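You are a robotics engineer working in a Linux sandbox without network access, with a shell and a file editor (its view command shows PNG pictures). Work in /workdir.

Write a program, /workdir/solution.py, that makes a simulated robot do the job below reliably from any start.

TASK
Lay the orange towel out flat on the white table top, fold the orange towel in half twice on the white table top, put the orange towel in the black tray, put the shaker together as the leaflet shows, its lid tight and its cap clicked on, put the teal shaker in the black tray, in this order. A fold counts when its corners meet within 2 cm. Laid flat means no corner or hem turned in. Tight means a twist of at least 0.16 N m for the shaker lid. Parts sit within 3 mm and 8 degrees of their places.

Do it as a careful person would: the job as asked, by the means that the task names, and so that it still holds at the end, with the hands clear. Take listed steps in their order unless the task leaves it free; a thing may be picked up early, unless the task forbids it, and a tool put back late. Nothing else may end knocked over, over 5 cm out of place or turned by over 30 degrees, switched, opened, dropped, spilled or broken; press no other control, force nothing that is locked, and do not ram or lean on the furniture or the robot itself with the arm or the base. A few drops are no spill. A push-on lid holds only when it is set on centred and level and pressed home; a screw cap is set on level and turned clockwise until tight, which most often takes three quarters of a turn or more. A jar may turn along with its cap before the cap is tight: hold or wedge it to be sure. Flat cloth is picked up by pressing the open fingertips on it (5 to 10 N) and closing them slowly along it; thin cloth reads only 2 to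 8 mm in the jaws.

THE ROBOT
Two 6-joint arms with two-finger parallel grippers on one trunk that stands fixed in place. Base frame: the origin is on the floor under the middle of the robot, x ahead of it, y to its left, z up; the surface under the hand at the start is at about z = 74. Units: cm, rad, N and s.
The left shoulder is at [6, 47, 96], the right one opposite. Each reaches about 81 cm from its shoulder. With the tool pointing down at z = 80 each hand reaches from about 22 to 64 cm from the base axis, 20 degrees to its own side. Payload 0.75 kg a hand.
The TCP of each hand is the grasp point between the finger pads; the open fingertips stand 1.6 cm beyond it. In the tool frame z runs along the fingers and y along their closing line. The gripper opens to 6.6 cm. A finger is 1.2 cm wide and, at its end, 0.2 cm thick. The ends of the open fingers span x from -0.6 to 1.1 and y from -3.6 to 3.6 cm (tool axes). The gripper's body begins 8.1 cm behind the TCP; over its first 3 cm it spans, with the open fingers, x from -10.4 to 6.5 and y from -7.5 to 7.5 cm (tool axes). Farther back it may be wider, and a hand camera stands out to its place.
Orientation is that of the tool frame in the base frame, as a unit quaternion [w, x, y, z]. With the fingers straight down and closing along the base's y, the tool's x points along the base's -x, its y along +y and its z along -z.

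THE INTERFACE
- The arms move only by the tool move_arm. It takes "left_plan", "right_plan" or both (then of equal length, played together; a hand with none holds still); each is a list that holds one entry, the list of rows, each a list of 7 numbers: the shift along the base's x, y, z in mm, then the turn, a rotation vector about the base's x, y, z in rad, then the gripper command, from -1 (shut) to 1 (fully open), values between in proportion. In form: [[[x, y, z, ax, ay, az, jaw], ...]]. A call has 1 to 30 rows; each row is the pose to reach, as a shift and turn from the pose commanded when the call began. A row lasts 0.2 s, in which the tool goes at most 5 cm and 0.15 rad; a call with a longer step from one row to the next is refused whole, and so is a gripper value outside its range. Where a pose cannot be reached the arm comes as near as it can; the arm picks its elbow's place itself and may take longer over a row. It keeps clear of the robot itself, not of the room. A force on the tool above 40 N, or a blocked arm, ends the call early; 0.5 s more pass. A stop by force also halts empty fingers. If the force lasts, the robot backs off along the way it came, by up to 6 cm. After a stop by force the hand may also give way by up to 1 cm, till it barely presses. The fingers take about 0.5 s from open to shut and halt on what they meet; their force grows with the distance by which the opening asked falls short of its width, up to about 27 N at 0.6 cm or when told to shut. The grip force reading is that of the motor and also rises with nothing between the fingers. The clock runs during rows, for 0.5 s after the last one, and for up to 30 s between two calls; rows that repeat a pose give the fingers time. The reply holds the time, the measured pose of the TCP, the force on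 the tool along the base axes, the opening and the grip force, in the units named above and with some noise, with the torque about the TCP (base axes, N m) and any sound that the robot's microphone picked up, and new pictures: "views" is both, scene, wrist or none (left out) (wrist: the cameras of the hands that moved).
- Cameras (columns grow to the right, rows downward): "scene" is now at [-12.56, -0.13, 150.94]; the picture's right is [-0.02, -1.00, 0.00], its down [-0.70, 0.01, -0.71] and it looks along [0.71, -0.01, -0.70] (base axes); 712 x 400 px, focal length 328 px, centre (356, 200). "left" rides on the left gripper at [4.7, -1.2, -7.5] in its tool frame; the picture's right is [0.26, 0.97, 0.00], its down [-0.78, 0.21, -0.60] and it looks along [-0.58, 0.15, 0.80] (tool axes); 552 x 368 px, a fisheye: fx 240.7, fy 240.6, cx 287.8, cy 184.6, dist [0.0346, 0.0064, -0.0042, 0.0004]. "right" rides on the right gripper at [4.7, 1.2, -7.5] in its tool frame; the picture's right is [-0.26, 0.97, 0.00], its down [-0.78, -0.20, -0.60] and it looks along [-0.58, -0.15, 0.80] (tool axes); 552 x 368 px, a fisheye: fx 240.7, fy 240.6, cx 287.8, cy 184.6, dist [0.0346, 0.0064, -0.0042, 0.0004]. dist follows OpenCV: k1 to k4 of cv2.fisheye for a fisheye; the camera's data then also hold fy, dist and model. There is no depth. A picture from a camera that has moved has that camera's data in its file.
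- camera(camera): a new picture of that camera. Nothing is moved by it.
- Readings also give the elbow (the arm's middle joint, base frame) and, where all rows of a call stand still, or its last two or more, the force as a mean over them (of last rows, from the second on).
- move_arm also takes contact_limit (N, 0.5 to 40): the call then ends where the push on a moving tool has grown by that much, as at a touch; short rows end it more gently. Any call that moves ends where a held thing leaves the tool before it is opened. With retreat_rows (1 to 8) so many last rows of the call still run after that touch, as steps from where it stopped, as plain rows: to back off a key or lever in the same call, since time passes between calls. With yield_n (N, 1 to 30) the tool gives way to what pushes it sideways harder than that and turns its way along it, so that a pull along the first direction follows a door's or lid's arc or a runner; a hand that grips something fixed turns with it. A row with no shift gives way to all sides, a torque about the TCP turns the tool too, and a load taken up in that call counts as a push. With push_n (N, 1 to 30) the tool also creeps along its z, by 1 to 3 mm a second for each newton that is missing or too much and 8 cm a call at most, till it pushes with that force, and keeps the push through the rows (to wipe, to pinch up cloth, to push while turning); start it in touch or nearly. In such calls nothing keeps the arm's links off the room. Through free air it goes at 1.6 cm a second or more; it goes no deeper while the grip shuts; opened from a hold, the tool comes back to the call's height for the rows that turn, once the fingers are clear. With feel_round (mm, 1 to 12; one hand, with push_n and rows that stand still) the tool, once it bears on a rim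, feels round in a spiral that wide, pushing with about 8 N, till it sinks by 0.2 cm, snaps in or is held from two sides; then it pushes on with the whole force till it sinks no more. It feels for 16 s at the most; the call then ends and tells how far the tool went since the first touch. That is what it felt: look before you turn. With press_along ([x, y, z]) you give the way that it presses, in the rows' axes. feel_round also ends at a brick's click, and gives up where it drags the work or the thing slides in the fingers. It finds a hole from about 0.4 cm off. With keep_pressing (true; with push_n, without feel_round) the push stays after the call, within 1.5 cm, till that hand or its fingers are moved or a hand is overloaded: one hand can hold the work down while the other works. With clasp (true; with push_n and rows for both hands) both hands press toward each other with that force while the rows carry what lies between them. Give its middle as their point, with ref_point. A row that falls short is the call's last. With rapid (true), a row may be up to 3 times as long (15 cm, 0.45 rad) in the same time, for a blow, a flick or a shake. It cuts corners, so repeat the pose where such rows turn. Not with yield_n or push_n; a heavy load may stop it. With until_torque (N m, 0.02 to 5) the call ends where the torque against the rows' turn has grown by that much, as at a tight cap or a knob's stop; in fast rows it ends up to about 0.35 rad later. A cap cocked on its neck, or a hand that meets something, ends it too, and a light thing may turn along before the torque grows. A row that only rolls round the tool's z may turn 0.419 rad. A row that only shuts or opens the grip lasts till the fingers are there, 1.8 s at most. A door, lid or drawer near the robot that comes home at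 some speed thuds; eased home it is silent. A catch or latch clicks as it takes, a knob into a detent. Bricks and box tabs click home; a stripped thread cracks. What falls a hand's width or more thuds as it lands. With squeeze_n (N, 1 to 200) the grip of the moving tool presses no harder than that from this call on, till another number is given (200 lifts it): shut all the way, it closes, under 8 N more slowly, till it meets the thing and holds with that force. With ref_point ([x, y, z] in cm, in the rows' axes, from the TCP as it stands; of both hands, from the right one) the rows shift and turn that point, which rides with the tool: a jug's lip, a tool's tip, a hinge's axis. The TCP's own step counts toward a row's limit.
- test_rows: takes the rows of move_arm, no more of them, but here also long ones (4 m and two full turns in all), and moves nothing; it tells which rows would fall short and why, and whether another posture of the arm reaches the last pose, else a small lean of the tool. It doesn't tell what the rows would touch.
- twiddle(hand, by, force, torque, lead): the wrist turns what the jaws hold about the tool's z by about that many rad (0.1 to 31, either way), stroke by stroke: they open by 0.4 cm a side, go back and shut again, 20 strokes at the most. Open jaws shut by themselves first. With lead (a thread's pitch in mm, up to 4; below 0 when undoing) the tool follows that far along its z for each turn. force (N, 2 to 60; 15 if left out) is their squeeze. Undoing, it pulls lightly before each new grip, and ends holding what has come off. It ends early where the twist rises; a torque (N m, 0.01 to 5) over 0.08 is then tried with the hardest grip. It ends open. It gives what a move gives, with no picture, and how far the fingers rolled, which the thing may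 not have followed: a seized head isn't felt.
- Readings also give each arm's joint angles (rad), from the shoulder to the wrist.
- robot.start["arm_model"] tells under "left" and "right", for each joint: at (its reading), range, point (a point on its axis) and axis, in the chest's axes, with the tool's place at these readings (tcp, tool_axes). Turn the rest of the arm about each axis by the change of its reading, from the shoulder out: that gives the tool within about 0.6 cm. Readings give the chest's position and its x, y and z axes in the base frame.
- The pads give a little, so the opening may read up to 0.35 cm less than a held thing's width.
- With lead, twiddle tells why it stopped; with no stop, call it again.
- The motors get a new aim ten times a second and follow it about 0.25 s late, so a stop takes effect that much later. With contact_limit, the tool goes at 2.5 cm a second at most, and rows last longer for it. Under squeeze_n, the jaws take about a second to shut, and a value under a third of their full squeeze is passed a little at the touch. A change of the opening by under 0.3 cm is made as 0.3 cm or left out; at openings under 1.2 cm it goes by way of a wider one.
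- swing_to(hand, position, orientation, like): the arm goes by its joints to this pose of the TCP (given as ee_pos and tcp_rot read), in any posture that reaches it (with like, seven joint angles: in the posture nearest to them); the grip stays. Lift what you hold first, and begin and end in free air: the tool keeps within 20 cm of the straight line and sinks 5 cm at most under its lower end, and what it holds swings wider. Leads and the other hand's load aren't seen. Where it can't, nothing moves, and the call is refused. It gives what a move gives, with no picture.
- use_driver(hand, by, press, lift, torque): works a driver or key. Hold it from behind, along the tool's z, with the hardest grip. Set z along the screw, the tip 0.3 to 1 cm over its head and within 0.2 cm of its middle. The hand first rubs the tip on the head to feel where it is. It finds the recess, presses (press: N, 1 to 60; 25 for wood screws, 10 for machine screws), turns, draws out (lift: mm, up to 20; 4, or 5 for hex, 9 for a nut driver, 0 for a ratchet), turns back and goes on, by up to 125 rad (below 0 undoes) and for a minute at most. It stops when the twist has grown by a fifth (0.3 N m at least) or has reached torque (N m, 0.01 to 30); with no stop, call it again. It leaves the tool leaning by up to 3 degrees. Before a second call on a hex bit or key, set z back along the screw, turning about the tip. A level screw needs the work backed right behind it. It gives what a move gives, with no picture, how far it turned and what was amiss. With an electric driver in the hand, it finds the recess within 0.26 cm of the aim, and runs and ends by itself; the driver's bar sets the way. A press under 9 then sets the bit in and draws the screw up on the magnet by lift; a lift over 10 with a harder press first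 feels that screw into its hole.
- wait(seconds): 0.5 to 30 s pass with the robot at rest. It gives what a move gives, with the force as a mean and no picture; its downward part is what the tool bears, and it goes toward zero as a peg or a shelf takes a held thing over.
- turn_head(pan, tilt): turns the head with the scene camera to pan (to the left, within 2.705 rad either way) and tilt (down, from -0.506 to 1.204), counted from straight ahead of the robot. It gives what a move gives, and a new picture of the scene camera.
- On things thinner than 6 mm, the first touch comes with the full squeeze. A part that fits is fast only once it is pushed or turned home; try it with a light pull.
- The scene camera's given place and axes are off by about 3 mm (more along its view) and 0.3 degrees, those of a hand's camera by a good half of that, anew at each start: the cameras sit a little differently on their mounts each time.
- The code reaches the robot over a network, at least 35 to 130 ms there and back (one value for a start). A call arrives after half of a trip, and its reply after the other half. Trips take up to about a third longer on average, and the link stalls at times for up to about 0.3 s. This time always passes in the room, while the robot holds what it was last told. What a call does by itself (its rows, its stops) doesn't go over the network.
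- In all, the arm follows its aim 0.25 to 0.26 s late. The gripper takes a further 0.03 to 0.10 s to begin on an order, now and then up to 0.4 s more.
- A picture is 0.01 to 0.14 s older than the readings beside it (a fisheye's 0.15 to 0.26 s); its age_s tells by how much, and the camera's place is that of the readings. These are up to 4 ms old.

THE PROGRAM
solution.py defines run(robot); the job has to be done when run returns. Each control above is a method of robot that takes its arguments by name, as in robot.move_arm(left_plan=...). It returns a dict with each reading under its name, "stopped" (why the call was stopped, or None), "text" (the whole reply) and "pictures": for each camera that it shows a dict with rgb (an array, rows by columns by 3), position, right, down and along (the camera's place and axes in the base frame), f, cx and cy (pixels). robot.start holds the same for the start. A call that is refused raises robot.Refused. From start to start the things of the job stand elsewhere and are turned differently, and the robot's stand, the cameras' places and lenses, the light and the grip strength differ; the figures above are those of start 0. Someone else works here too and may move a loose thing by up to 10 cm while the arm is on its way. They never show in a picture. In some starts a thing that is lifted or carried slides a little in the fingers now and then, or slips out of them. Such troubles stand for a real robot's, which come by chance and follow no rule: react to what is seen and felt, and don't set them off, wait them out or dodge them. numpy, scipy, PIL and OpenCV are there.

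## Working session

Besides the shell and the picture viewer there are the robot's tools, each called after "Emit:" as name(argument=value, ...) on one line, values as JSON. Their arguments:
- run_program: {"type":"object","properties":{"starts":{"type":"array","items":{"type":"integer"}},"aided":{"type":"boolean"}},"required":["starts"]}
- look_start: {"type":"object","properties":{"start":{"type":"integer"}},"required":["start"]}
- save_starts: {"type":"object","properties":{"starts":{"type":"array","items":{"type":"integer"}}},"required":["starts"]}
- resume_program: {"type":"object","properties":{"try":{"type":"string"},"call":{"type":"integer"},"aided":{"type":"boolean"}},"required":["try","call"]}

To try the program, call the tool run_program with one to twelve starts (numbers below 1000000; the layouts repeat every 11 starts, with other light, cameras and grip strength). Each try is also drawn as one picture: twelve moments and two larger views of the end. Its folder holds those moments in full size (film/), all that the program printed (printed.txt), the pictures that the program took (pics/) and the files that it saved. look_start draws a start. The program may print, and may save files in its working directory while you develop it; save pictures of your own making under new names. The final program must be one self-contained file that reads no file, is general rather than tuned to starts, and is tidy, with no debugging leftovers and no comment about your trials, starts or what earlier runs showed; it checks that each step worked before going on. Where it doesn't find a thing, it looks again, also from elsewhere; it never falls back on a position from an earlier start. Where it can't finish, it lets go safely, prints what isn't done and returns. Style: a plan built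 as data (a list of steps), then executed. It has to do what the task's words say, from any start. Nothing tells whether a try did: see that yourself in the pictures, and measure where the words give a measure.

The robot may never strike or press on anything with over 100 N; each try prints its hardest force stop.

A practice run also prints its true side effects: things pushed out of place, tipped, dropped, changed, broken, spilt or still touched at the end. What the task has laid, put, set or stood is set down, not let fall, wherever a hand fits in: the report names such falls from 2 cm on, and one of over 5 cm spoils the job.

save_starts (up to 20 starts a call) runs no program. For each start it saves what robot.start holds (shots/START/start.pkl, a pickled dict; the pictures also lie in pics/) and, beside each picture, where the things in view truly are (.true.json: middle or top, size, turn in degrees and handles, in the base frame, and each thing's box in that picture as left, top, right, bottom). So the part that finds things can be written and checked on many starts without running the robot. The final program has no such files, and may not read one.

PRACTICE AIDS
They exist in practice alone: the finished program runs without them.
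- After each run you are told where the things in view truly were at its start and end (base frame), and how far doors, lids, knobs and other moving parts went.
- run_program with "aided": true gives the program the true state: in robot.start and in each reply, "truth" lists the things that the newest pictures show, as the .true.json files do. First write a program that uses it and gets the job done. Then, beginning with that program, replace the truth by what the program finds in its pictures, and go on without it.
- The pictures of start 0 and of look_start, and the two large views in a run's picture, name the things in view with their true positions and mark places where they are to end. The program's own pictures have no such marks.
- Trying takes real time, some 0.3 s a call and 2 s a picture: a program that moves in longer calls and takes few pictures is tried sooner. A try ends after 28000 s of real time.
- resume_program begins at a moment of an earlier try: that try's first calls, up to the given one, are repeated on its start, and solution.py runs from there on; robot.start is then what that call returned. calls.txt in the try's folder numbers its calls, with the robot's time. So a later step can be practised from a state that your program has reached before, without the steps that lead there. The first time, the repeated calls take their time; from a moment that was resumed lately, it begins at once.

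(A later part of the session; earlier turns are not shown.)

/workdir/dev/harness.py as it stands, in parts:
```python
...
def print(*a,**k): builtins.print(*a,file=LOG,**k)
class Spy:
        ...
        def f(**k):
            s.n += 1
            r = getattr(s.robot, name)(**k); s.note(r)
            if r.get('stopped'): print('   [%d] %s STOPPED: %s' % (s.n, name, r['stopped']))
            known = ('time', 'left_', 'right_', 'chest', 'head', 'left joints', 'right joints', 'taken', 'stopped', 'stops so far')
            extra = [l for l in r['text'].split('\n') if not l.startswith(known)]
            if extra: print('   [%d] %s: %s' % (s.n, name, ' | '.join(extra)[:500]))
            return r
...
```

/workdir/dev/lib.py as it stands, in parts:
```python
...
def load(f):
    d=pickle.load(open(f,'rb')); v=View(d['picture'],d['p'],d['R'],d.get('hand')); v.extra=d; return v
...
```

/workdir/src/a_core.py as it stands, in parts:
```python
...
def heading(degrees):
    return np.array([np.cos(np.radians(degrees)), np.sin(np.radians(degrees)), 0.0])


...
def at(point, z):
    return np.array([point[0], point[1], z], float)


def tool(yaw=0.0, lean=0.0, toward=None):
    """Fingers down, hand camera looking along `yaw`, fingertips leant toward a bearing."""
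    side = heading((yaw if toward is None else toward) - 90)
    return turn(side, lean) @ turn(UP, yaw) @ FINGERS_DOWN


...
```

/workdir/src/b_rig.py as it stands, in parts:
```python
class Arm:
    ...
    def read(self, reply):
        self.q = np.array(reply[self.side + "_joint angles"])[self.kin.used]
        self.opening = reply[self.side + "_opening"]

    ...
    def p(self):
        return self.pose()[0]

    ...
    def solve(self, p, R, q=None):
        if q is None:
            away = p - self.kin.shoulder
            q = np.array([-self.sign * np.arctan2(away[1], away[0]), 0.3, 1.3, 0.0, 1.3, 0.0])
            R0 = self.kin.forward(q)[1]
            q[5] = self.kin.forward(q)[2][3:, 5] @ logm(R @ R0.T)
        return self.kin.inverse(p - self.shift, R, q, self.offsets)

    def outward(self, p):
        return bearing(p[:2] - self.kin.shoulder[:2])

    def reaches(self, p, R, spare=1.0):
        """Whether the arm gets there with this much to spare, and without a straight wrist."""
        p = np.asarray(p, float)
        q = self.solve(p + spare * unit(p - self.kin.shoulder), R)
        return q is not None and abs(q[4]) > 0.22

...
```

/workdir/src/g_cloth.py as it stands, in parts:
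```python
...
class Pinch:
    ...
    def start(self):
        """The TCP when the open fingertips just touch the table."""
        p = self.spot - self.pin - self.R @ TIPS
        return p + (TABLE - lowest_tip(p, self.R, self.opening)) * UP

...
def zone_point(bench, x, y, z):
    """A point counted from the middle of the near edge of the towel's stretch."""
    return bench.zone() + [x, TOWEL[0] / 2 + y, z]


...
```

```bash
cd /workdir && cat dev/x7.py dev/harness.py dev/common.py dev/x6.py dev/build.py dev/lg.sh dev/lib.py dev/mos.py dev/two.py dev/pairs.py dev/brief.py
```

```text
def cs(job,tag):
    v=keep(_scene(job.rig),tag+'_scene'); c=np.array(job.rig.robot.truth['orange towel']['own_corners'])
    print('  ',tag,c.tolist(),job.rig.robot.truth['orange towel']['top_z'],' '.join('%s%s o%.2f'%(a.side[0],a.tips.round(1),a.opening) for a in job.rig.arms if a.p[0]>26)); return v
def release(job,poses,onward,w=3.5):
    rig=job.rig; cmd={}
    for a,(p,R) in poses.items():
        up=R[:,1]*np.sign(-R[:,1]@onward); sh=np.arange(1,7)/6
        cmd[a]=(a.aims([(p+s*w/2*max(up[2],0)*UP+s*.5*onward,R,None) for s in sh]),[jaw_for(s*w) for s in sh])
    rig.send(cmd); cs(job,'open')
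    for a in poses: rig.look(a)
    rig.follow({a:[(a.p+2*onward+1*UP,a.R),(a.p+2.5*onward+6*UP,a.R)] for a in poses},speed=4); cs(job,'off')
    for a in poses: rig.look(a)
def nearest(view,point,inward,h=CLOTH,reach=4):
    cn=[c for c in Outline(view,WORK,h).corners() if c.inward@inward>.75 and norm(c.point-point)<reach]
    return min(cn,key=lambda c:norm(c.point-point),default=None)
class Flap:
    """The part of the towel that a hand turns over onto a corner; `reach` is the cloth from the fold to the fingers."""
    def __init__(self,arm,corner,onward,inward,aside,half,layers,lean):
        self.arm,self.corner,self.onward,self.inward,self.aside,self.half,self.layers=arm,corner,onward,inward,aside,half,layers
        self.reach=half-3.2; self.lean=lean; self.yaw=bearing(inward)
    def pose(self,along,up,lean=1.0):
        point=self.corner+self.aside*self.inward+(along-self.half)*self.onward+up*UP
        for l in range(int(lean*self.lean),-30,-3):
            R=tool(self.yaw,l,bearing(-self.onward))
            if self.arm.reaches(point-R@TIPS,R,2.5): break
        return point-R@TIPS,R
    def rising(self): r=self.reach; return [self.pose(a*r,u*r,0) for a,u in((-.75,.35),(-.55,.65),(-.3,.85),(0,.95))]
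    def halfway(self): r=self.reach+1.2*self.layers; return [self.pose(.55*r,.6*r,.5)]
    def falling(self): r=self.reach; return [self.pose(.85*r,.3*r+.6*self.layers,.8),self.pose(r+SLACK[self.layers],.6+.8*self.layers)]
    def excess(self,view):
        grid=Grid.around(self.corner-.5*self.half*self.onward,.5*self.half+9)
        K=Outline(view,grid,self.layers*CLOTH).tip(unit(self.onward-self.inward),self.corner)
        E=Outline(view,grid,2*self.layers*CLOTH).tip(unit(-self.onward-.5*self.inward),self.corner-self.half*self.onward)
        if K is None or E is None: print('     unseen',K,E); return 0.0
        self.corner=K.point; ex=(K.point-E.point)@self.onward-self.half
        print('     K',K.point[:2],round(K.flaw,2),'E',E.point[:2],round(E.flaw,2),'reach %.2f excess %.2f'%(self.reach,ex)); return ex
SLACK={1:.3,2:.3}
def turn_over(job,flaps,view_for):
    tow(job,{f.arm:f.rising() for f in flaps},speed=6); cs(job,'top')
    for f in flaps: f.excess(view_for(f.arm))
    for k in range(4):
        tow(job,{f.arm:f.halfway() for f in flaps},speed=5); cs(job,'half')
        ex=[f.excess(view_for(f.arm)) for f in flaps]
        if max(ex)<.15 or k==3: break
        for f,e in zip(flaps,ex): f.reach+=np.clip(.9*e,0,1.5)
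    for f,e in zip(flaps,ex): f.reach+=e
    tow(job,{f.arm:f.falling() for f in flaps},speed=5); cs(job,'end')
    release(job,{f.arm:f.falling()[-1] for f in flaps},flaps[0].onward,3.0+.5*flaps[0].layers)
def fold1(job,skew=1.0,half=14.5):
    rig=job.rig; left,right=rig.arms
    o=survey(job); box=o.rectangle()
    ahead,across=unit(box[1]+box[2]-box[0]-box[3]),unit(box[0]+box[1]-box[2]-box[3])
    cn=o.corners(); box=np.array([min(cn,key=lambda c:norm(c.point-b)).point for b in box]); print('corners',box[:,:2].round(1).tolist())
    near,far={left:box[0],right:box[3]},{left:box[1],right:box[2]}
    def pinches():
        out={}
        for arm,corner in far.items():
            for l in range(0,30,2):
                p=Pinch(corner-2.0*ahead-1.5*arm.sign*across,tool(bearing(ahead)-90*arm.sign,l,bearing(ahead)-90*arm.sign),3.6,-1.2*ahead)
                if p.fits(job.bench,arm): break
            out[arm]=p
        return out
    for arm,view in hover(job,pinches()).items():
        seen=corner_near(view,far[arm],unit(-ahead-arm.sign*across))
        if seen: far[arm]=seen.point
    pinch_up(job,pinches()); v=cs(job,'pinched')
    for arm in near:
        c=nearest(v,near[arm],unit(ahead-arm.sign*across))
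        if c: near[arm]=c.point
    inset=(norm(near[left]-near[right])-norm(far[left]-far[right])+2.6)/2
    turn_over(job,[Flap(arm,near[arm],-ahead,-arm.sign*across,inset-arm.sign*skew,half,1,28) for arm in near],rig.look)
def fold2(job,side=6.6,half=22.0):
    rig=job.rig; arm=rig.right
    o=survey(job,2*CLOTH); box=o.rectangle()
    across=unit(box[0]+box[1]-box[2]-box[3]); ahead=np.cross(across,UP)
    def pinch(c): return {arm:Pinch(c+side*ahead+2.3*across,tool(bearing(ahead),12,bearing(across)),4.2,1.3*across)}
    seen=corner_near(hover(job,pinch(box[3]))[arm],box[3],unit(across+ahead),2*CLOTH); print('end',box[3],seen and seen.point)
    pinch_up(job,pinch(seen.point if seen else box[3])); cs(job,'pinched'); rig.look(arm)
    start=at(arm.tips,TABLE)
    tow(job,{arm:[arm.touching(start-b*across+u*UP,bearing(ahead)) for b,u in((1,6),(7,10),(18,12))]},speed=6); v=cs(job,'dragged')
    c=Outline(v,WORK,2*CLOTH).tip(unit(across-ahead),box[0]-20*across)
    f=Flap(arm,c.point,across,ahead,side-.3,half,2,15)
    f.rising=lambda r=f.rising: r()[1:]
    turn_over(job,[f],lambda a:_scene(rig))
def stow(job):
    rig,bench,arm=job.rig,job.bench,job.rig.right
    box=survey(job,3*CLOTH).rectangle(); bench.find_tray(rig.scene())
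    across=unit(box[0]+box[1]-box[2]-box[3]); ahead=np.cross(across,UP)
    pin={arm:Pinch((box[2]+box[3])/2+2.8*across,tool(bearing(ahead),12,bearing(across)),6.0,1.6*across)}
    hover(job,pin); pinch_up(job,pin); cs(job,'pinched'); rig.look(arm)
    start=at(arm.tips,TABLE)
    tow(job,{arm:[arm.touching(start+o*across+u*UP,bearing(ahead)) for o,u in((1,8),(5,17),(7,27))]},speed=6); cs(job,'hung'); rig.look(arm)
    middle,along,length,_=bench.tray; spine=middle-(length/2-6.0)*heading(along)
    def over(places): return {arm:[arm.touching(spine+o*heading(along)+u*UP,along-90) for o,u in places]}
    tow(job,over([(22,27)]),speed=8); rig.call('wait',seconds=1.5); cs(job,'over')
    tow(job,over([(21.5,22.5),(14,18)]),speed=6); cs(job,'touch'); rig.look(arm)
    tow(job,over([(5.5,10),(0,2.6)]),speed=6); cs(job,'down'); rig.look(arm)
    release(job,{arm:arm.pose()},-.3*heading(along),5.0)
def main(robot):
    job=resume_auto(robot)
    fold1(job); is_strip(job); tw(job,'fold1'); mark(job,'fold1')
    fold2(job); is_folded(job); tw(job,'fold2'); mark(job,'fold2')
    stow(job); job.bench.park(); tw(job,'stow')


# ================= development harness =================
import pickle, os, time, traceback
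np.set_printoptions(precision=2, suppress=True, linewidth=170)
import builtins
LOG=open('log.txt','w',buffering=1) if os.path.basename(os.getcwd())!='workdir' else None
def print(*a,**k): builtins.print(*a,file=LOG,**k)
class Spy:
    def __init__(s, robot, n=0): s.robot = robot; s.Refused = robot.Refused; s.start = robot.start; s.n = n; s.truth = {}; s.note(robot.start)
    def note(s, r):
        for t in r.get('truth', []): s.truth[t['name']] = t
    def __getattr__(s, name):
        if name.startswith('__'): raise AttributeError(name)
        def f(**k):
            s.n += 1
            r = getattr(s.robot, name)(**k); s.note(r)
            if r.get('stopped'): print('   [%d] %s STOPPED: %s' % (s.n, name, r['stopped']))
            known = ('time', 'left_', 'right_', 'chest', 'head', 'left joints', 'right joints', 'taken', 'stopped', 'stops so far')
            extra = [l for l in r['text'].split('\n') if not l.startswith(known)]
            if extra: print('   [%d] %s: %s' % (s.n, name, ' | '.join(extra)[:500]))
            return r
        return f
def checkpoint(obj, rig, name):
    spy = rig.robot; rig.robot = None; reply = rig.reply; rig.reply = None
    with open('ck_%s.pkl' % name, 'wb') as f: Pk(f).dump((obj, spy.n))
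    rig.robot = spy; rig.reply = reply
    print('== checkpoint', name, 'call', spy.n, 't', reply.get('time'), 'real %.0f' % (time.time() - T0))
class Pk(pickle.Pickler):
    def persistent_id(s, o):
        if isinstance(o, Part): return o.name.upper()
        return o.__name__ if (isinstance(o, type) or callable(o)) and globals().get(getattr(o, '__name__', '')) is o and getattr(o, '__module__', '') == __name__ else None
class Unp(pickle.Unpickler):
    def persistent_load(s, n): return globals()[n]
def restore(path): return Unp(open('/workdir/runs/' + path, 'rb')).load()
SHOT = [0]
def keep(view, name, **extra):
    SHOT[0] += 1; os.makedirs('v', exist_ok=True); base = 'v/%03d_%s' % (SHOT[0], name)
    cv2.imwrite(base + '.png', view.rgb[:, :, ::-1])
    pickle.dump(dict(picture={k: v for k, v in view.picture.items()}, p=view.p, R=view.R, hand=view.hand, **extra), open(base + '.pkl', 'wb'))
    return view
T0 = time.time()
NAMES={'teal shaker':BOTTLE,'whisk ball':BALL,'carry ring':RING,'yellow strainer':STRAINER,'shaker lid':LID,'spout cap':CAP}
def true_foot(t):
    c=at(t['centre'],t['foot_top_z'][0])
    return c-1.2*heading(t['yaw']) if t['name']=='carry ring' else c
def report(job):
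    T=job.rig.robot.truth
    for n,part in NAMES.items():
        f=job.bench.places.get(part)
        print('   ',part.name,f,'score %.2f'%getattr(part,'score',-1),'err',None if f is None or n not in T else (f-true_foot(T[n]))[:2],'tilt',T.get(n,{}).get('tilt'))
    print('    tray',job.bench.tray,T.get('black tray'))
def resume(robot, path):
    job,n=restore(path); job.rig.robot=Spy(robot,n); job.rig.reply=robot.start; return job
def mark(job,name): checkpoint(job,job.rig,name)
_look=Rig.look; _scene=Rig.scene
def look(s,arm): return keep(_look(s,arm),'%s_c%d'%(arm.side,s.robot.n))
def scene(s,picture=None): return _scene(s,picture) if picture is not None else keep(_scene(s),'scene_c%d'%s.robot.n)
Rig.look=look; Rig.scene=scene
def resume_auto(robot, name='spread'):
    """Load the checkpoint of the try whose calls.txt has this time."""
    import glob
    t='%.1f s'%robot.start['time']; found=[]
    for path in sorted(glob.glob('/workdir/runs/*/ck_%s.pkl'%name)):
        d=os.path.dirname(path)
        if not os.path.exists(d+'/calls.txt'): continue
        ns=[int(l.split()[0]) for l in open(d+'/calls.txt') if ' %s '%t in l]
        if not ns: continue
        try: job,n=Unp(open(path,'rb')).load()
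        except Exception: continue
        found.append((sum(norm(a.q-np.array(robot.start[a.side+'_joint angles'])[a.kin.used]) for a in job.rig.arms),path,ns[-1],n,job))
    miss,path,n1,n,job=min(found,key=lambda f:f[:2])
    job.rig.robot=Spy(robot,n1); job.rig.reply=robot.start; print('resumed',path,n1,n,miss)
    if miss>1e-3:
        for arm in job.rig.arms: arm.read(robot.start); arm.loosen()
    return job
FILM=[0]
_call=Rig.call
def call(s,name,**k):
    r=_call(s,name,**k); n=s.robot.n
    TR.write('%d %s t%.1f '%(n,name,r['time'])+' '.join('%s tips %s z %s o %.2f F %s'%(a.side[0],a.tips,a.R[:,2],a.opening,r[a.side+'_ft_force']) for a in s.arms)+'\n')
    if FILM[0] and name in('move_arm','twiddle'):
        for a in s.arms:
            if a.side+'_plan' in k or k.get('hand')==a.side: keep(_look(s,a),'film_%s_c%d'%(a.side,n))
        keep(_scene(s),'film_scene_c%d'%n)
        for w in FILM[1:]:
            t=s.robot.truth.get(w,{}); print('   film c%d'%n,w,t.get('own_corners') or {k:t.get(k) for k in('centre','yaw','tilt')},t.get('top_z',''),' '.join('%s %s o%.2f'%(a.side[0],a.tips,a.opening) for a in s.arms))
    return r
Rig.call=call
TR=open('trace.txt','w',buffering=1) if LOG else None
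def show(r):
    if isinstance(r,dict): return {a.side:show(c) for a,c in r.items()}
    return r if np.isscalar(r) or r is None else (r.point[:2].round(1).tolist(),round(bearing(r.inward)),float(round(r.flaw,2)))
def tw(job, tag):
    rig=job.rig; keep(_scene(rig), tag + '_scene'); t = rig.robot.truth['orange towel']; c=np.array(t['own_corners'])
    print('>>',tag, 'c%d'%rig.robot.n, t['own_corners'], t['lies_open'], t['top_z'], 'open', rig.left.opening, rig.right.opening, 'sides', np.linalg.norm((c-np.roll(c,-1,0))[:,:2],axis=1), 'diag', np.linalg.norm((c-np.roll(c,2,0))[:2,:2],axis=1)); return c
def traced(name):
    f=globals()[name]
    def g(job,*a,**k):
        r=f(job,*a,**k); print(name,'->',show(r)); tw(job,name); return r
    globals()[name]=g
for n in ('trail','stretch','pinch_up','lay_tips'): traced(n)
_tc=true_corners
def true_corners(o,*a):
    if 0: print('   corners',[(c.point[:2].round(1).tolist(),round(bearing(c.inward)),float(round(c.flaw,2))) for c in o.corners()])
    return _tc(o,*a)
_la=lies_as
def lies_as(o,*a):
    b=o.rectangle(); print('   box',b[:,:2].round(1).tolist(),sides(b),'misfit %.2f'%o.misfit(b),'area',o.area); return _la(o,*a)
def towel(job, first=0):
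    for k,(do,check) in enumerate([(spread,is_flat),(fold_lengthwise,is_strip),(fold_crosswise,is_folded),(stow_towel,lambda j:j.bench.park())]):
        if k<first: continue
        for attempt in range(4 if k==0 else 1):
            try: do(job); ok=check(job)
            except Trouble as e:
                print('TROUBLE',e); ok=False
                if k: raise
                drop_cloth(job)
            print('CHECK',do.__name__,ok); tw(job,do.__name__); mark(job,do.__name__)
            if ok: break
        if k==0 and not ok: return
def run(robot):
    try: main(robot)
    except Exception: print(traceback.format_exc()); builtins.print(traceback.format_exc().splitlines()[-1])
def main(robot):
    job = Job(Spy(robot))
    calibrate(job); report(job); mark(job,'cal')
    print('zone',job.bench.zone(),[p.name for p in in_the_way(job.bench)])
    make_room(job); job.bench.park(); tw(job,'room'); report(job); mark(job,'room')
    towel(job)
import sys,glob
files=sorted(glob.glob('/workdir/src/*.py'))+(['/workdir/dev/harness.py','/workdir/dev/common.py',sys.argv[1]] if len(sys.argv)>1 else [])
s=''.join(open(f).read() for f in files); open('/workdir/solution.py','w').write(s); compile(s,'solution.py','exec'); print(s.count('\n'),'lines')
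#!/bin/sh
for r in "$@"; do cut -c1-200 /workdir/runs/$r*/log.txt | grep -v "^>> pinch_up\|^pinch_up -> True\|^resumed\|^== check"; done
import glob,pickle,json,time,numpy as np
np.set_printoptions(precision=2, suppress=True, linewidth=170)
exec(''.join(open(f).read() for f in sorted(glob.glob('/workdir/src/*.py'))))
def load(f):
    d=pickle.load(open(f,'rb')); v=View(d['picture'],d['p'],d['R'],d.get('hand')); v.extra=d; return v
def shot(n,cam='scene'):
    s=pickle.load(open(f'/workdir/shots/{n}/start.pkl','rb')); v=View(s['pictures'][cam])
    T={t['name']:t for t in json.load(open(f'/workdir/shots/{n}/pics/000_{cam}.true.json'))['things']}
    return v,T
def save(name,im): cv2.imwrite('/workdir/tmp/'+name,im[:,:,::-1] if im.ndim==3 else im)
def mosaic(ims,cols):
    H=max(i.shape[0] for i in ims);W=max(i.shape[1] for i in ims); rows=(len(ims)+cols-1)//cols
    M=np.zeros((rows*H,cols*W,3),np.uint8)
    for k,i in enumerate(ims): M[k//cols*H:k//cols*H+i.shape[0],k%cols*W:k%cols*W+i.shape[1]]=i if i.ndim==3 else i[...,None]
    return M
PAL=np.array([(255,255,255),(150,150,150),(255,0,255),(0,0,0),(255,230,0),(255,110,0),(0,160,160),(0,0,200)],np.uint8)
def draw(im,v,part,foot,axes=np.eye(3),col=(255,0,0),z=1):
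    m=part.mask(v,foot,axes,np.zeros(2,int),np.array(v.rgb.shape[1::-1]),z)
    cs,_=cv2.findContours(m,cv2.RETR_LIST,cv2.CHAIN_APPROX_NONE); cv2.drawContours(im,cs,-1,col,1); return im
NAMES={'teal shaker':BOTTLE,'whisk ball':BALL,'carry ring':RING,'yellow strainer':STRAINER,'shaker lid':LID,'spout cap':CAP}
def true_foot(t):
    c=at(t['centre'],t['foot_top_z'][0])
    return c-1.2*heading(t['yaw']) if t['name']=='carry ring' else c
import sys,cv2,numpy as np,glob
# usage: mos.py out cols scale rot180 files...
out,cols,sc,r=sys.argv[1],int(sys.argv[2]),float(sys.argv[3]),int(sys.argv[4])
import os
if os.path.exists(out): os.remove(out)
ims=[]
for f in sys.argv[5:]:
    crop=None
    if ':' in f: f,c=f.split(':'); crop=list(map(int,c.split(',')))
    f=sorted(glob.glob(f))[0]; im=cv2.imread(f)
    if crop: im=im[crop[1]:crop[3],crop[0]:crop[2]]
    if r and 'scene' not in f: im=im[::-1,::-1]
    im=cv2.resize(im,None,fx=sc,fy=sc,interpolation=cv2.INTER_CUBIC if sc>1 else cv2.INTER_AREA)
    cv2.putText(im,f.split('/')[-1][:-4],(2,12),0,0.45,(255,0,255),1)
    ims.append(im)
H=max(i.shape[0] for i in ims);W=max(i.shape[1] for i in ims)
rows=(len(ims)+cols-1)//cols
M=np.zeros((rows*H,cols*W,3),np.uint8)
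for k,i in enumerate(ims): M[k//cols*H:k//cols*H+i.shape[0],k%cols*W:k%cols*W+i.shape[1]]=i
cv2.imwrite(out,M)
import sys,glob,subprocess,cv2,numpy as np
# two.py run from to [crop] : hand views on top, scene crops below
run=glob.glob('/workdir/runs/'+sys.argv[1]+'*')[0]; lo,hi=int(sys.argv[2]),int(sys.argv[3]); crop=sys.argv[4] if len(sys.argv)>4 else '320,170,540,320'
fs=[f for f in sorted(glob.glob(run+'/v/*.png')) if lo<=int(f.split('/')[-1][:3])<=hi]
h=[f for f in fs if 'scene' not in f]; s=[f+':'+crop for f in fs if f.endswith('_scene.png') and 'pinch_up' not in f]; ims=[]
for l,sc in ((h,'0.6'),(s,'1.5')):
    if l: subprocess.run(['python3','/workdir/dev/mos.py','/workdir/tmp/m.png','5',sc,'1']+l); ims.append(cv2.imread('/workdir/tmp/m.png'))
w=max(i.shape[1] for i in ims); cv2.imwrite('/workdir/tmp/m.png',np.vstack([np.pad(i,((0,0),(0,w-i.shape[1]),(0,0))) for i in ims]))
import sys,glob,subprocess
# pairs.py run cols scale starts : last stretch view + result of each spread
fs=[]
for n in sys.argv[4].split(','):
    v=sorted(glob.glob('/workdir/runs/%s_start%s/v/*_scene.png'%(sys.argv[1],n)))
    for a,b in zip(v,v[1:]):
        if 'stretch' in a and 'spread' in b: fs+=[a+':210,90,510,250',b+':210,170,510,330']
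subprocess.run(['python3','/workdir/dev/mos.py','/workdir/tmp/m.png',sys.argv[2],sys.argv[3],'1']+fs); print(len(fs))
import sys,glob,re
for d in sorted(glob.glob('/workdir/runs/%s_start*'%sys.argv[1]),key=lambda s:int(s.split('start')[1])):
    out=[]
    for l in open(d+'/log.txt'):
        l=l.strip()
        if l.startswith('stretch'): out.append('S%.1f'%float(l.split()[-1]))
        elif l.startswith('pinch_up'): out.append('P' if 'True' in l else 'p!')
        elif l.startswith('lay_tips'): out.append('tip'+l.split('->')[1].replace(' ',''))
        elif l.startswith('way'): out.append(l.replace(' ',''))
        elif l.startswith('trail'): out.append('tail'+l.split('->')[1].replace(' ',''))
        elif l.startswith('TROUBLE') or 'Trouble:' in l or 'Error' in l: out.append('<<'+l[:70]+'>>')
        elif l.startswith('box'): out.append('box'+re.sub(r'\s+',' ',l[l.index(']]')+2:].split('area')[0]))
        elif l.startswith('CHECK'): out.append(l[6:])
        elif l.startswith('>> spread'): out.append('open '+l[l.index(']]')+2:].split()[0]+'\n     ')
        elif l.startswith(('>> fold','>> stow')): out.append(l[l.index(']]')+2:].split('open')[0]+re.sub(r'\s+',' ',l[l.index('sides'):])+'\n     ')
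        elif 'force on the tool' in l: out.append('F'+l.split()[0])
    print(d.split('start')[1]+':',' '.join(out).rstrip())
```

```bash
cd /workdir && python3 -c "
import json
T=json.load(open('shots/0/pics/000_scene.true.json'))
for k,v in T.items():
    if k!='things': print(k,v)
for t in T['things']: print(json.dumps(t))
"; ls runs; ls runs/027_start0; ls runs/007_start4/v; grep -h "checkpoint" runs/027_start*/log.txt | head -30; python3 -c "
import pickle
s=pickle.load(open('/workdir/shots/0/start.pkl','rb'))
print(s['arm_model']['right'])
"
```

```text
time_s 0.0
{"name": "orange towel", "centre": [62.5, 12.7, 76.5], "corners": [[56.5, -2.1, 74.3], [61.9, -1.9, 74.8], [68.7, 22.5, 74.3], [58.1, 23.6, 75.3]], "top_z": 82.8, "own_corners": [[65.9, 21.6, 74.3], [59.9, 7.1, 74.3], [56.5, -2.1, 74.3], [67.2, 23.5, 74.3]], "lies_open": 0.24, "box": [273, 182, 360, 219]}
{"name": "white table top", "top": [59.5, -9.0, 74.0], "size": [95.2, 68.0], "yaw": -90.0}
{"name": "black tray", "top": [52.1, -42.5, 74.4], "size": [22.4, 34.4], "yaw": -99.0}
{"name": "teal shaker", "centre": [49.6, 15.8, 81.5], "size": [5.7, 5.7, 15.0], "yaw": -106.0, "tilt": 0, "foot_top_z": [74.0, 89.0], "box": [285, 195, 310, 244]}
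{"name": "whisk ball", "centre": [41.0, 9.6, 75.8], "size": [3.8, 3.8, 3.6], "yaw": -88.0, "tilt": 0, "foot_top_z": [74.0, 77.6], "box": [312, 250, 326, 264]}
{"name": "yellow strainer", "centre": [34.0, 34.8, 75.1], "size": [5.1, 5.1, 2.2], "yaw": -79.0, "tilt": 0, "foot_top_z": [74.0, 76.2], "box": [211, 273, 232, 291]}
{"name": "carry ring", "centre": [44.3, 30.1, 74.4], "size": [8.3, 5.9, 0.8], "yaw": 16.0, "tilt": 0, "foot_top_z": [74.0, 74.8], "box": [238, 239, 260, 264]}
{"name": "shaker lid", "centre": [54.9, 27.5, 76.3], "size": [6.0, 6.0, 4.7], "yaw": 87.0, "tilt": 0, "foot_top_z": [74.0, 78.7], "box": [254, 211, 275, 231]}
{"name": "spout cap", "centre": [35.7, 11.7, 74.8], "size": [2.9, 2.9, 1.6], "yaw": 89.0, "tilt": 0, "foot_top_z": [74.0, 75.6], "box": [304, 269, 316, 281]}
{"name": "blue tap lever", "centre": [42.7, 44.7, 74.8], "size": [2.2, 5.7, 1.6], "yaw": -90.0, "tilt": 0, "foot_top_z": [74.0, 75.7], "box": [188, 246, 203, 265]}
{"name": "white tap lever", "centre": [51.7, 44.7, 74.8], "size": [2.2, 5.7, 1.6], "yaw": -90.0, "tilt": 0, "foot_top_z": [74.0, 75.7], "box": [199, 222, 212, 240]}
{"name": "orange seal cup", "centre": [41.5, 51.8, 74.6], "size": [1.9, 1.9, 1.2], "yaw": -90.0, "tilt": 0, "foot_top_z": [74.0, 75.2], "box": [164, 255, 173, 263]}
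{"name": "coil spring", "centre": [46.5, 51.7, 74.7], "size": [1.4, 1.4, 1.4], "yaw": -90.0, "tilt": 0, "foot_top_z": [74.0, 75.4]}
{"name": "screw bonnet", "centre": [52.5, 50.8, 74.8], "size": [3.4, 3.4, 1.7], "yaw": 90.0, "tilt": 0, "foot_top_z": [74.0, 75.7], "box": [179, 223, 193, 235]}
002_start1
003_start0
004_start2
005_start10
005_start7
006_start4
007_start4
008_start4
009_start4
010_start4
011_start4
012_start4
013_start4
014_start4
015_start4
016_start4
017_start4
018_start4
019_start4
020_start4
021_start4
022_start0
022_start1
022_start3
022_start5
022_start7
022_start9
023_start0
023_start1
023_start10
023_start2
023_start5
023_start6
023_start7
023_start8
024_start0
024_start1
024_start2
024_start3
024_start4
024_start5
024_start6
024_start7
025_start0
026_start0
026_start1
026_start2
026_start3
026_start5
026_start6
026_start7
026_start8
027_start0
027_start1
027_start2
027_start3
027_start5
027_start6
027_start7
027_start8
028_start0
029_start1
030_start0
031_start0
032_start0
033_start1
034_start0
035_start0
calls.txt
ck_cal.pkl
ck_fold_crosswise.pkl
ck_fold_lengthwise.pkl
ck_room.pkl
ck_spread.pkl
ck_stow_towel.pkl
film
film.png
log.txt
pics
printed.txt
solution.py
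v
001_shut.pkl
001_shut.png
002_open.pkl
002_open.png
003_shut.pkl
003_shut.png
004_open.pkl
004_open.png
005_shut.pkl
005_shut.png
006_open.pkl
006_open.png
007_scene.pkl
007_scene.png
008_strainer.pkl
008_strainer.png
009_strainer.pkl
009_strainer.png
010_strainer.pkl
010_strainer.png
011_ring.pkl
011_ring.png
012_ring.pkl
012_ring.png
013_ring.pkl
013_ring.png
014_lid.pkl
014_lid.png
015_lid.pkl
015_lid.png
016_lid.pkl
016_lid.png
017_cap.pkl
017_cap.png
018_cap.pkl
018_cap.png
019_ball.pkl
019_ball.png
020_ball.pkl
020_ball.png
021_shaker.pkl
021_shaker.png
022_shaker.pkl
022_shaker.png
023_shaker.pkl
023_shaker.png
== checkpoint cal call 57 t 128.3 real 135
== checkpoint room call 122 t 230.7 real 235
== checkpoint spread call 199 t 435.6 real 693
== checkpoint spread call 231 t 513.2 real 802
== checkpoint spread call 262 t 587.7 real 896
== checkpoint fold_lengthwise call 283 t 637.5 real 954
== checkpoint fold_crosswise call 302 t 680.5 real 1014
== checkpoint stow_towel call 322 t 729.1 real 1108
== checkpoint cal call 61 t 132.8 real 123
== checkpoint room call 122 t 231.7 real 208
== checkpoint spread call 200 t 430.0 real 651
== checkpoint spread call 233 t 510.1 real 745
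== checkpoint spread call 261 t 575.2 real 825
== checkpoint spread call 291 t 656.7 real 921
== checkpoint cal call 59 t 133.1 real 120
== checkpoint room call 130 t 246.8 real 216
== checkpoint spread call 206 t 458.8 real 705
== checkpoint spread call 237 t 535.0 real 792
== checkpoint spread call 269 t 600.4 real 872
== checkpoint spread call 299 t 677.1 real 962
== checkpoint cal call 60 t 132.4 real 142
== checkpoint room call 230 t 358.5 real 374
== checkpoint spread call 308 t 572.9 real 790
== checkpoint spread call 337 t 640.8 real 882
== checkpoint spread call 338 t 640.8 real 882
== checkpoint spread call 339 t 640.8 real 883
== checkpoint cal call 60 t 135.8 real 149
== checkpoint room call 168 t 300.6 real 303
== checkpoint spread call 246 t 509.1 real 772
== checkpoint spread call 276 t 590.9 real 885
{'at': [0.88, 0.14434, 0.0, 1.41878, -0.00035, 1.59767, 0.87354], 'range': [[-3.05433, 3.05433], [-1.81514, 1.22173], [0.0, 0.0], [0.03491, 3.10669], [-3.05433, 3.05433], [-1.8326, 2.19911], [-3.05433, 3.05433]], 'point': [[6.0, -47.0, -4.81], [6.0, -47.0, 0.0], [6.0, -47.0, 0.0], [12.5, -39.13, 28.83], [25.25, -23.71, 28.98], [31.62, -16.01, 29.06], [31.49, -16.16, 18.59]], 'axis': [[0.0, 0.0, 1.0], [-0.7708, 0.6371, 0.0], [0.0, 0.0, 0.0], [-0.7708, 0.6371, 0.0], [0.6371, 0.7708, 0.0077], [-0.7708, 0.6371, -0.0003], [-0.012, -0.0149, -0.9998]], 'slides': [False, False, False, False, False, False, False], 'tcp': [31.39, -16.3, 9.09], 'tool_axes': [[-0.9999, -0.0056, 0.0113], [-0.0058, 0.9999, -0.0148], [-0.0112, -0.0149, -0.9998]]}
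```

View /workdir/start0/pics/000_scene.png

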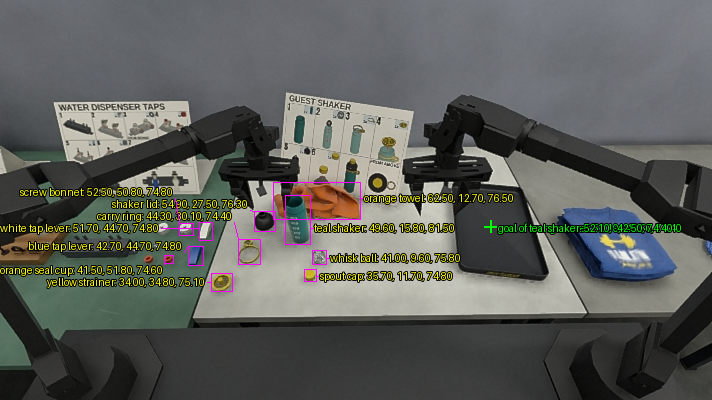

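```bash
cd /workdir && ls runs/007_start4/v/*.png | wc -l; ls runs/00[2-6]*/ | head -60; ls tmp | head -80; python3 dev/mos.py tmp/m.png 4 0.7 1 runs/007_start4/v/00[89]_*.png runs/007_start4/v/01[0-9]_*.png runs/007_start4/v/02[0-3]_*.png
```

```text
23
runs/002_start1/:
pics

runs/003_start0/:
calls.txt
film
film.png
log.pkl
pics
printed.txt
solution.py

runs/004_start2/:
calls.txt
film
film.png
log.pkl
pics
printed.txt
solution.py

runs/005_start10/:
calls.txt
film
film.png
log.pkl
pics
printed.txt
solution.py

runs/005_start7/:
calls.txt
film
film.png
log.pkl
pics
printed.txt
solution.py

runs/006_start4/:
calls.txt
ck_cal.pkl
film
film.png
pics
printed.txt
solution.py
v
a.png
a.py
all0.png
all1.png
b.png
c1.py
ck_t.pkl
dry
e1.py
e2.py
e3.py
e4.py
e5.py
e6.py
m.png
m2.png
o.py
o10
o7
obs.pkl
obs10.pkl
obs7.pkl
t.py
t2.py
tab.py
```

View /workdir/tmp/m.png

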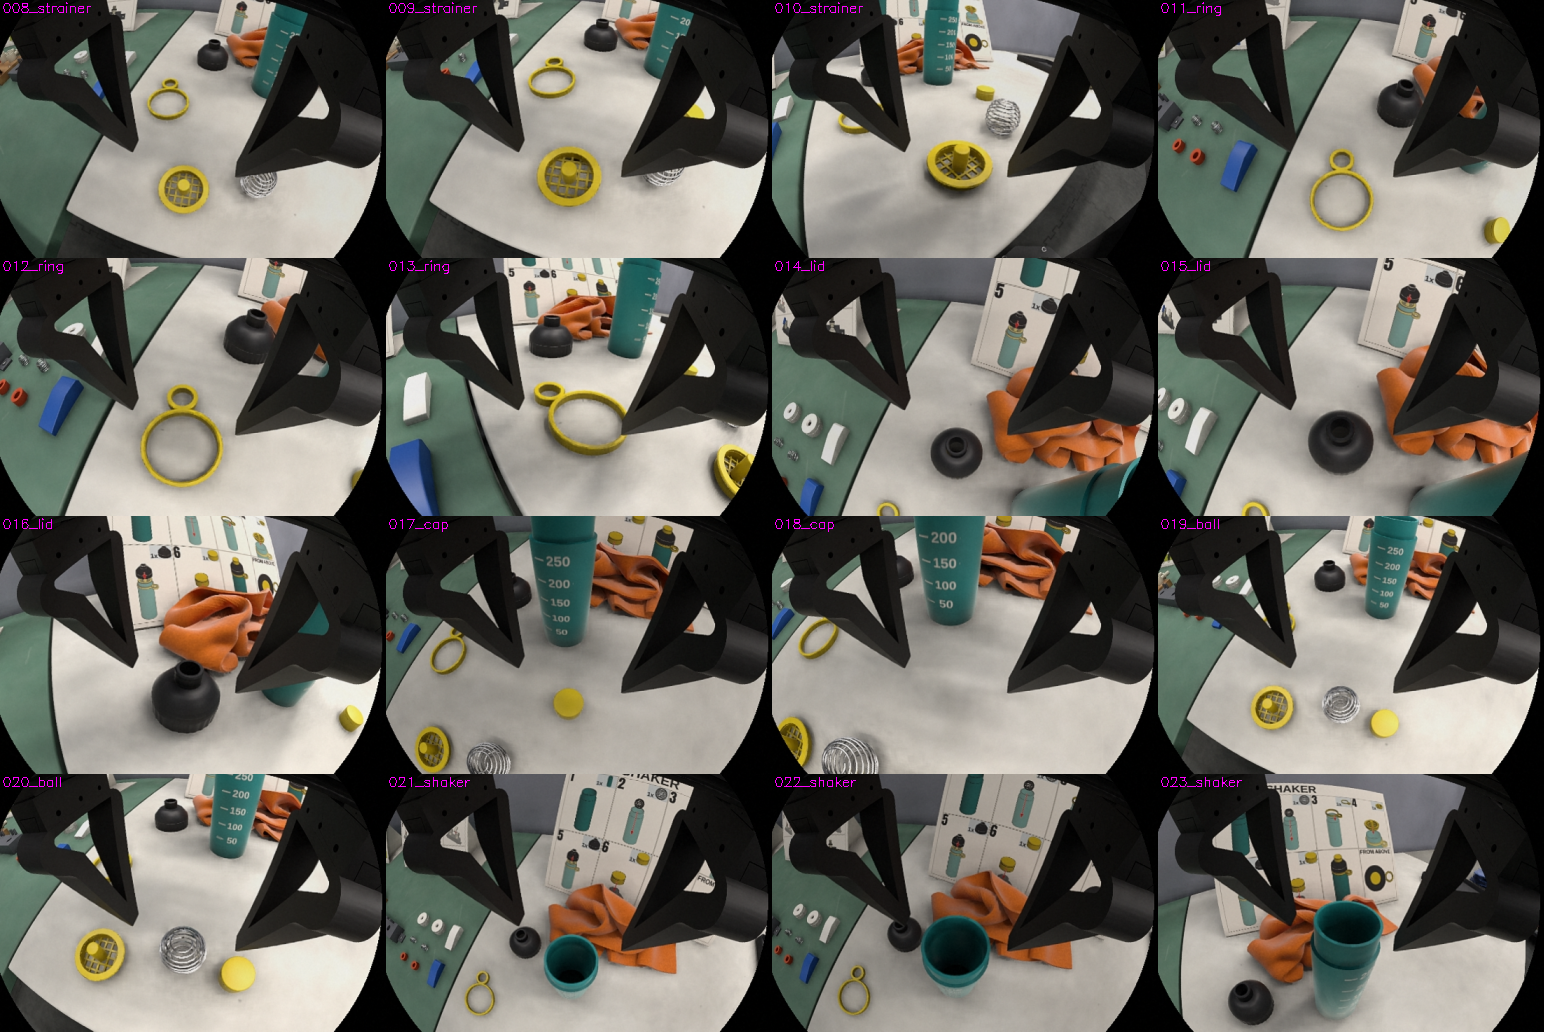

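```bash
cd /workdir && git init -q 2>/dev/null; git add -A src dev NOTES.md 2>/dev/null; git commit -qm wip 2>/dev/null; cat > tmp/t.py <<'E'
exec(open('/workdir/dev/lib.py').read())
class Unp(pickle.Unpickler):
    def persistent_load(s, n): return globals()[n]
for n in (0,1,2,3,5,6,7,8):
    job,_=Unp(open(f'/workdir/runs/027_start{n}/ck_room.pkl','rb')).load()
    r,l=job.rig.right,job.rig.left
    site=zone_point(job.bench,7,8,0)
    print(n,'site',site,'off',np.degrees(r.offsets),{p.name:f[:2].round(0).tolist() for p,f in job.bench.places.items()})
    for back,z,lean in ((10,95,80),(10,82,80),(0,81,80),(0,84.5,75)):
        R=tool(r.outward(site),lean); p=at(site,z)-back*heading(r.outward(site))
        print('    ',r.solve(p,R),end='')
    m,a,L,W=job.bench.tray; s=m+(L/2-5)*heading(a); R=tool(r.outward(s),75)
    print('\n     tray',s,r.solve(at(s,85),R),r.solve(at(s,95),R), [l.reaches(at(site,z),tool(l.outward(site))) for z in (90,95,100,105)])
E
python3 tmp/t.py
```

```text
0 site [36.25  5.3  74.  ] off [-0.95 -0.81  0.07  1.98  0.81 -1.9 ] {'ring': [44.0, 30.0], 'strainer': [34.0, 35.0], 'lid': [55.0, 27.0], 'cap': [28.0, 27.0], 'ball': [34.0, 25.0], 'bottle': [59.0, 34.0]}
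     [ 1.07  0.27  2.27 -0.03 -0.8   0.03]     [ 1.07  0.71  2.21 -0.03 -1.18  0.03]     [ 1.06  0.86  1.8  -0.03 -0.92  0.03]     [ 1.06  0.72  1.83 -0.03 -0.72  0.03]
     tray [ 65.09 -44.91  74.  ] [ 0.05  0.69  1.89 -0.04 -0.74  0.03] [ 0.05  0.43  1.89 -0.04 -0.5   0.03] [np.True_, np.True_, np.True_, False]
1 site [36.25  5.3  74.  ] off [ 0.12 -0.51  0.77 -0.69  0.32  2.29] {'ring': [44.0, 29.0], 'strainer': [29.0, 28.0], 'lid': [55.0, 31.0], 'cap': [28.0, 36.0], 'bottle': [35.0, 35.0], 'ball': [50.0, 36.0]}
     [ 1.05  0.28  2.26  0.02 -0.8  -0.04]     [ 1.05  0.72  2.2   0.02 -1.18 -0.04]     [ 1.05  0.87  1.78  0.02 -0.92 -0.04]     [ 1.05  0.73  1.82  0.02 -0.72 -0.04]
     tray [ 63.64 -39.43  74.  ] [ 0.13  0.67  1.92  0.01 -0.77 -0.04] [ 0.13  0.41  1.93  0.01 -0.52 -0.04] [np.True_, np.True_, np.True_, False]
2 site [36.25  5.   74.  ] off [-1.15 -0.78  0.92  4.33 -0.75 -5.83] {'ring': [46.0, 31.0], 'strainer': [35.0, 29.0], 'lid': [60.0, 28.0], 'bottle': [56.0, 35.0], 'ball': [28.0, 34.0], 'cap': [27.0, 27.0]}
     [ 1.07  0.28  2.26 -0.07 -0.79  0.1 ]     [ 1.07  0.73  2.2  -0.07 -1.17  0.1 ]     [ 1.07  0.87  1.78 -0.07 -0.9   0.1 ]     [ 1.07  0.73  1.82 -0.07 -0.71  0.1 ]
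     tray [ 69.46 -49.59  74.  ] [-0.02  0.78  1.67 -0.07 -0.61  0.1 ] [-0.02  0.55  1.68 -0.07 -0.39  0.1 ] [np.True_, np.True_, np.True_, False]
3 site [36.5   9.05 74.  ] off [ 0.73 -0.42  0.31 -0.8  -3.6   0.45] {'ring': [43.0, 32.0], 'strainer': [31.0, 31.0], 'lid': [54.0, 35.0], 'ball': [28.0, 36.0], 'cap': [34.0, 37.0], 'bottle': [58.0, 29.0]}
     [ 1.05  0.35  2.13  0.   -0.67 -0.  ]     [ 1.05  0.75  2.07  0.01 -1.01 -0.01]     [ 1.05  0.93  1.63  0.01 -0.74 -0.  ]     [ 1.05  0.8   1.66  0.   -0.55 -0.  ]
     tray [ 63.88 -35.84  74.  ] [ 0.17  0.69  1.88  0.01 -0.67 -0.01] [ 0.17  0.44  1.88  0.01 -0.42 -0.  ] [np.True_, np.True_, np.True_, np.True_]
5 site [36.  5. 74.] off [ 0.52 -0.2   0.59 -1.33 -0.05 -0.42] {'strainer': [30.0, 27.0], 'lid': [55.0, 28.0], 'cap': [41.0, 25.0], 'ring': [45.0, 33.0], 'ball': [28.0, 35.0], 'bottle': [60.0, 35.0]}
     [ 1.05  0.27  2.27  0.03 -0.8   0.  ]     [ 1.05  0.72  2.21  0.03 -1.18  0.  ]     [ 1.04  0.86  1.79  0.03 -0.92  0.  ]     [ 1.04  0.72  1.83  0.03 -0.72  0.  ]
     tray [ 66.12 -42.32  74.  ] [ 0.07  0.71  1.83  0.03 -0.71  0.  ] [ 0.07  0.46  1.84  0.03 -0.47  0.  ] [np.True_, np.True_, np.True_, False]
6 site [36.25  5.8  74.  ] off [-0.96  0.28 -0.19  3.21 -0.93  1.44] {'strainer': [41.0, 34.0], 'lid': [63.0, 32.0], 'ring': [32.0, 29.0], 'ball': [48.0, 29.0], 'cap': [48.0, 37.0], 'bottle': [56.0, 35.0]}
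     [ 1.07  0.29  2.25 -0.06 -0.78 -0.03]     [ 1.07  0.72  2.18 -0.06 -1.14 -0.03]     [ 1.07  0.87  1.76 -0.06 -0.88 -0.03]     [ 1.07  0.74  1.8  -0.06 -0.68 -0.03]
     tray [ 73.14 -38.53  74.  ] [ 0.15  0.87  1.46 -0.05 -0.48 -0.03] [ 0.15  0.66  1.47 -0.05 -0.28 -0.03] [np.True_, np.True_, np.True_, np.True_]
7 site [36.  5. 74.] off [ 1.7   0.42 -0.11 -3.17 -1.67 -0.74] {'ring': [49.0, 33.0], 'strainer': [36.0, 28.0], 'lid': [64.0, 32.0], 'cap': [27.0, 26.0], 'bottle': [58.0, 35.0], 'ball': [28.0, 34.0]}
     [ 1.02  0.26  2.28  0.05 -0.78  0.01]     [ 1.02  0.71  2.22  0.05 -1.16  0.01]     [ 1.02  0.85  1.81  0.05 -0.89  0.01]     [ 1.02  0.71  1.84  0.05 -0.69  0.01]
     tray [ 59.2  -44.76  74.  ] [ 0.01  0.59  2.13  0.06 -0.86  0.01] [ 0.01  0.29  2.14  0.06 -0.57  0.01] [np.True_, np.True_, np.True_, False]
8 site [36.25  9.05 74.  ] off [-0.26 -0.1   0.33  0.95  0.7   2.03] {'ring': [45.0, 31.0], 'lid': [57.0, 29.0], 'strainer': [29.0, 32.0], 'ball': [35.0, 36.0], 'bottle': [53.0, 35.0], 'cap': [35.0, 28.0]}
     [ 1.08  0.35  2.14 -0.02 -0.75 -0.04]     [ 1.08  0.75  2.08 -0.02 -1.1  -0.04]     [ 1.08  0.92  1.63 -0.02 -0.83 -0.04]     [ 1.08  0.79  1.67 -0.02 -0.64 -0.04]
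     tray [ 58.47 -36.5   74.  ] [ 0.2   0.6   2.11 -0.02 -0.9  -0.04] [ 0.2   0.3   2.12 -0.02 -0.61 -0.03] [np.True_, np.True_, np.True_, np.True_]
```

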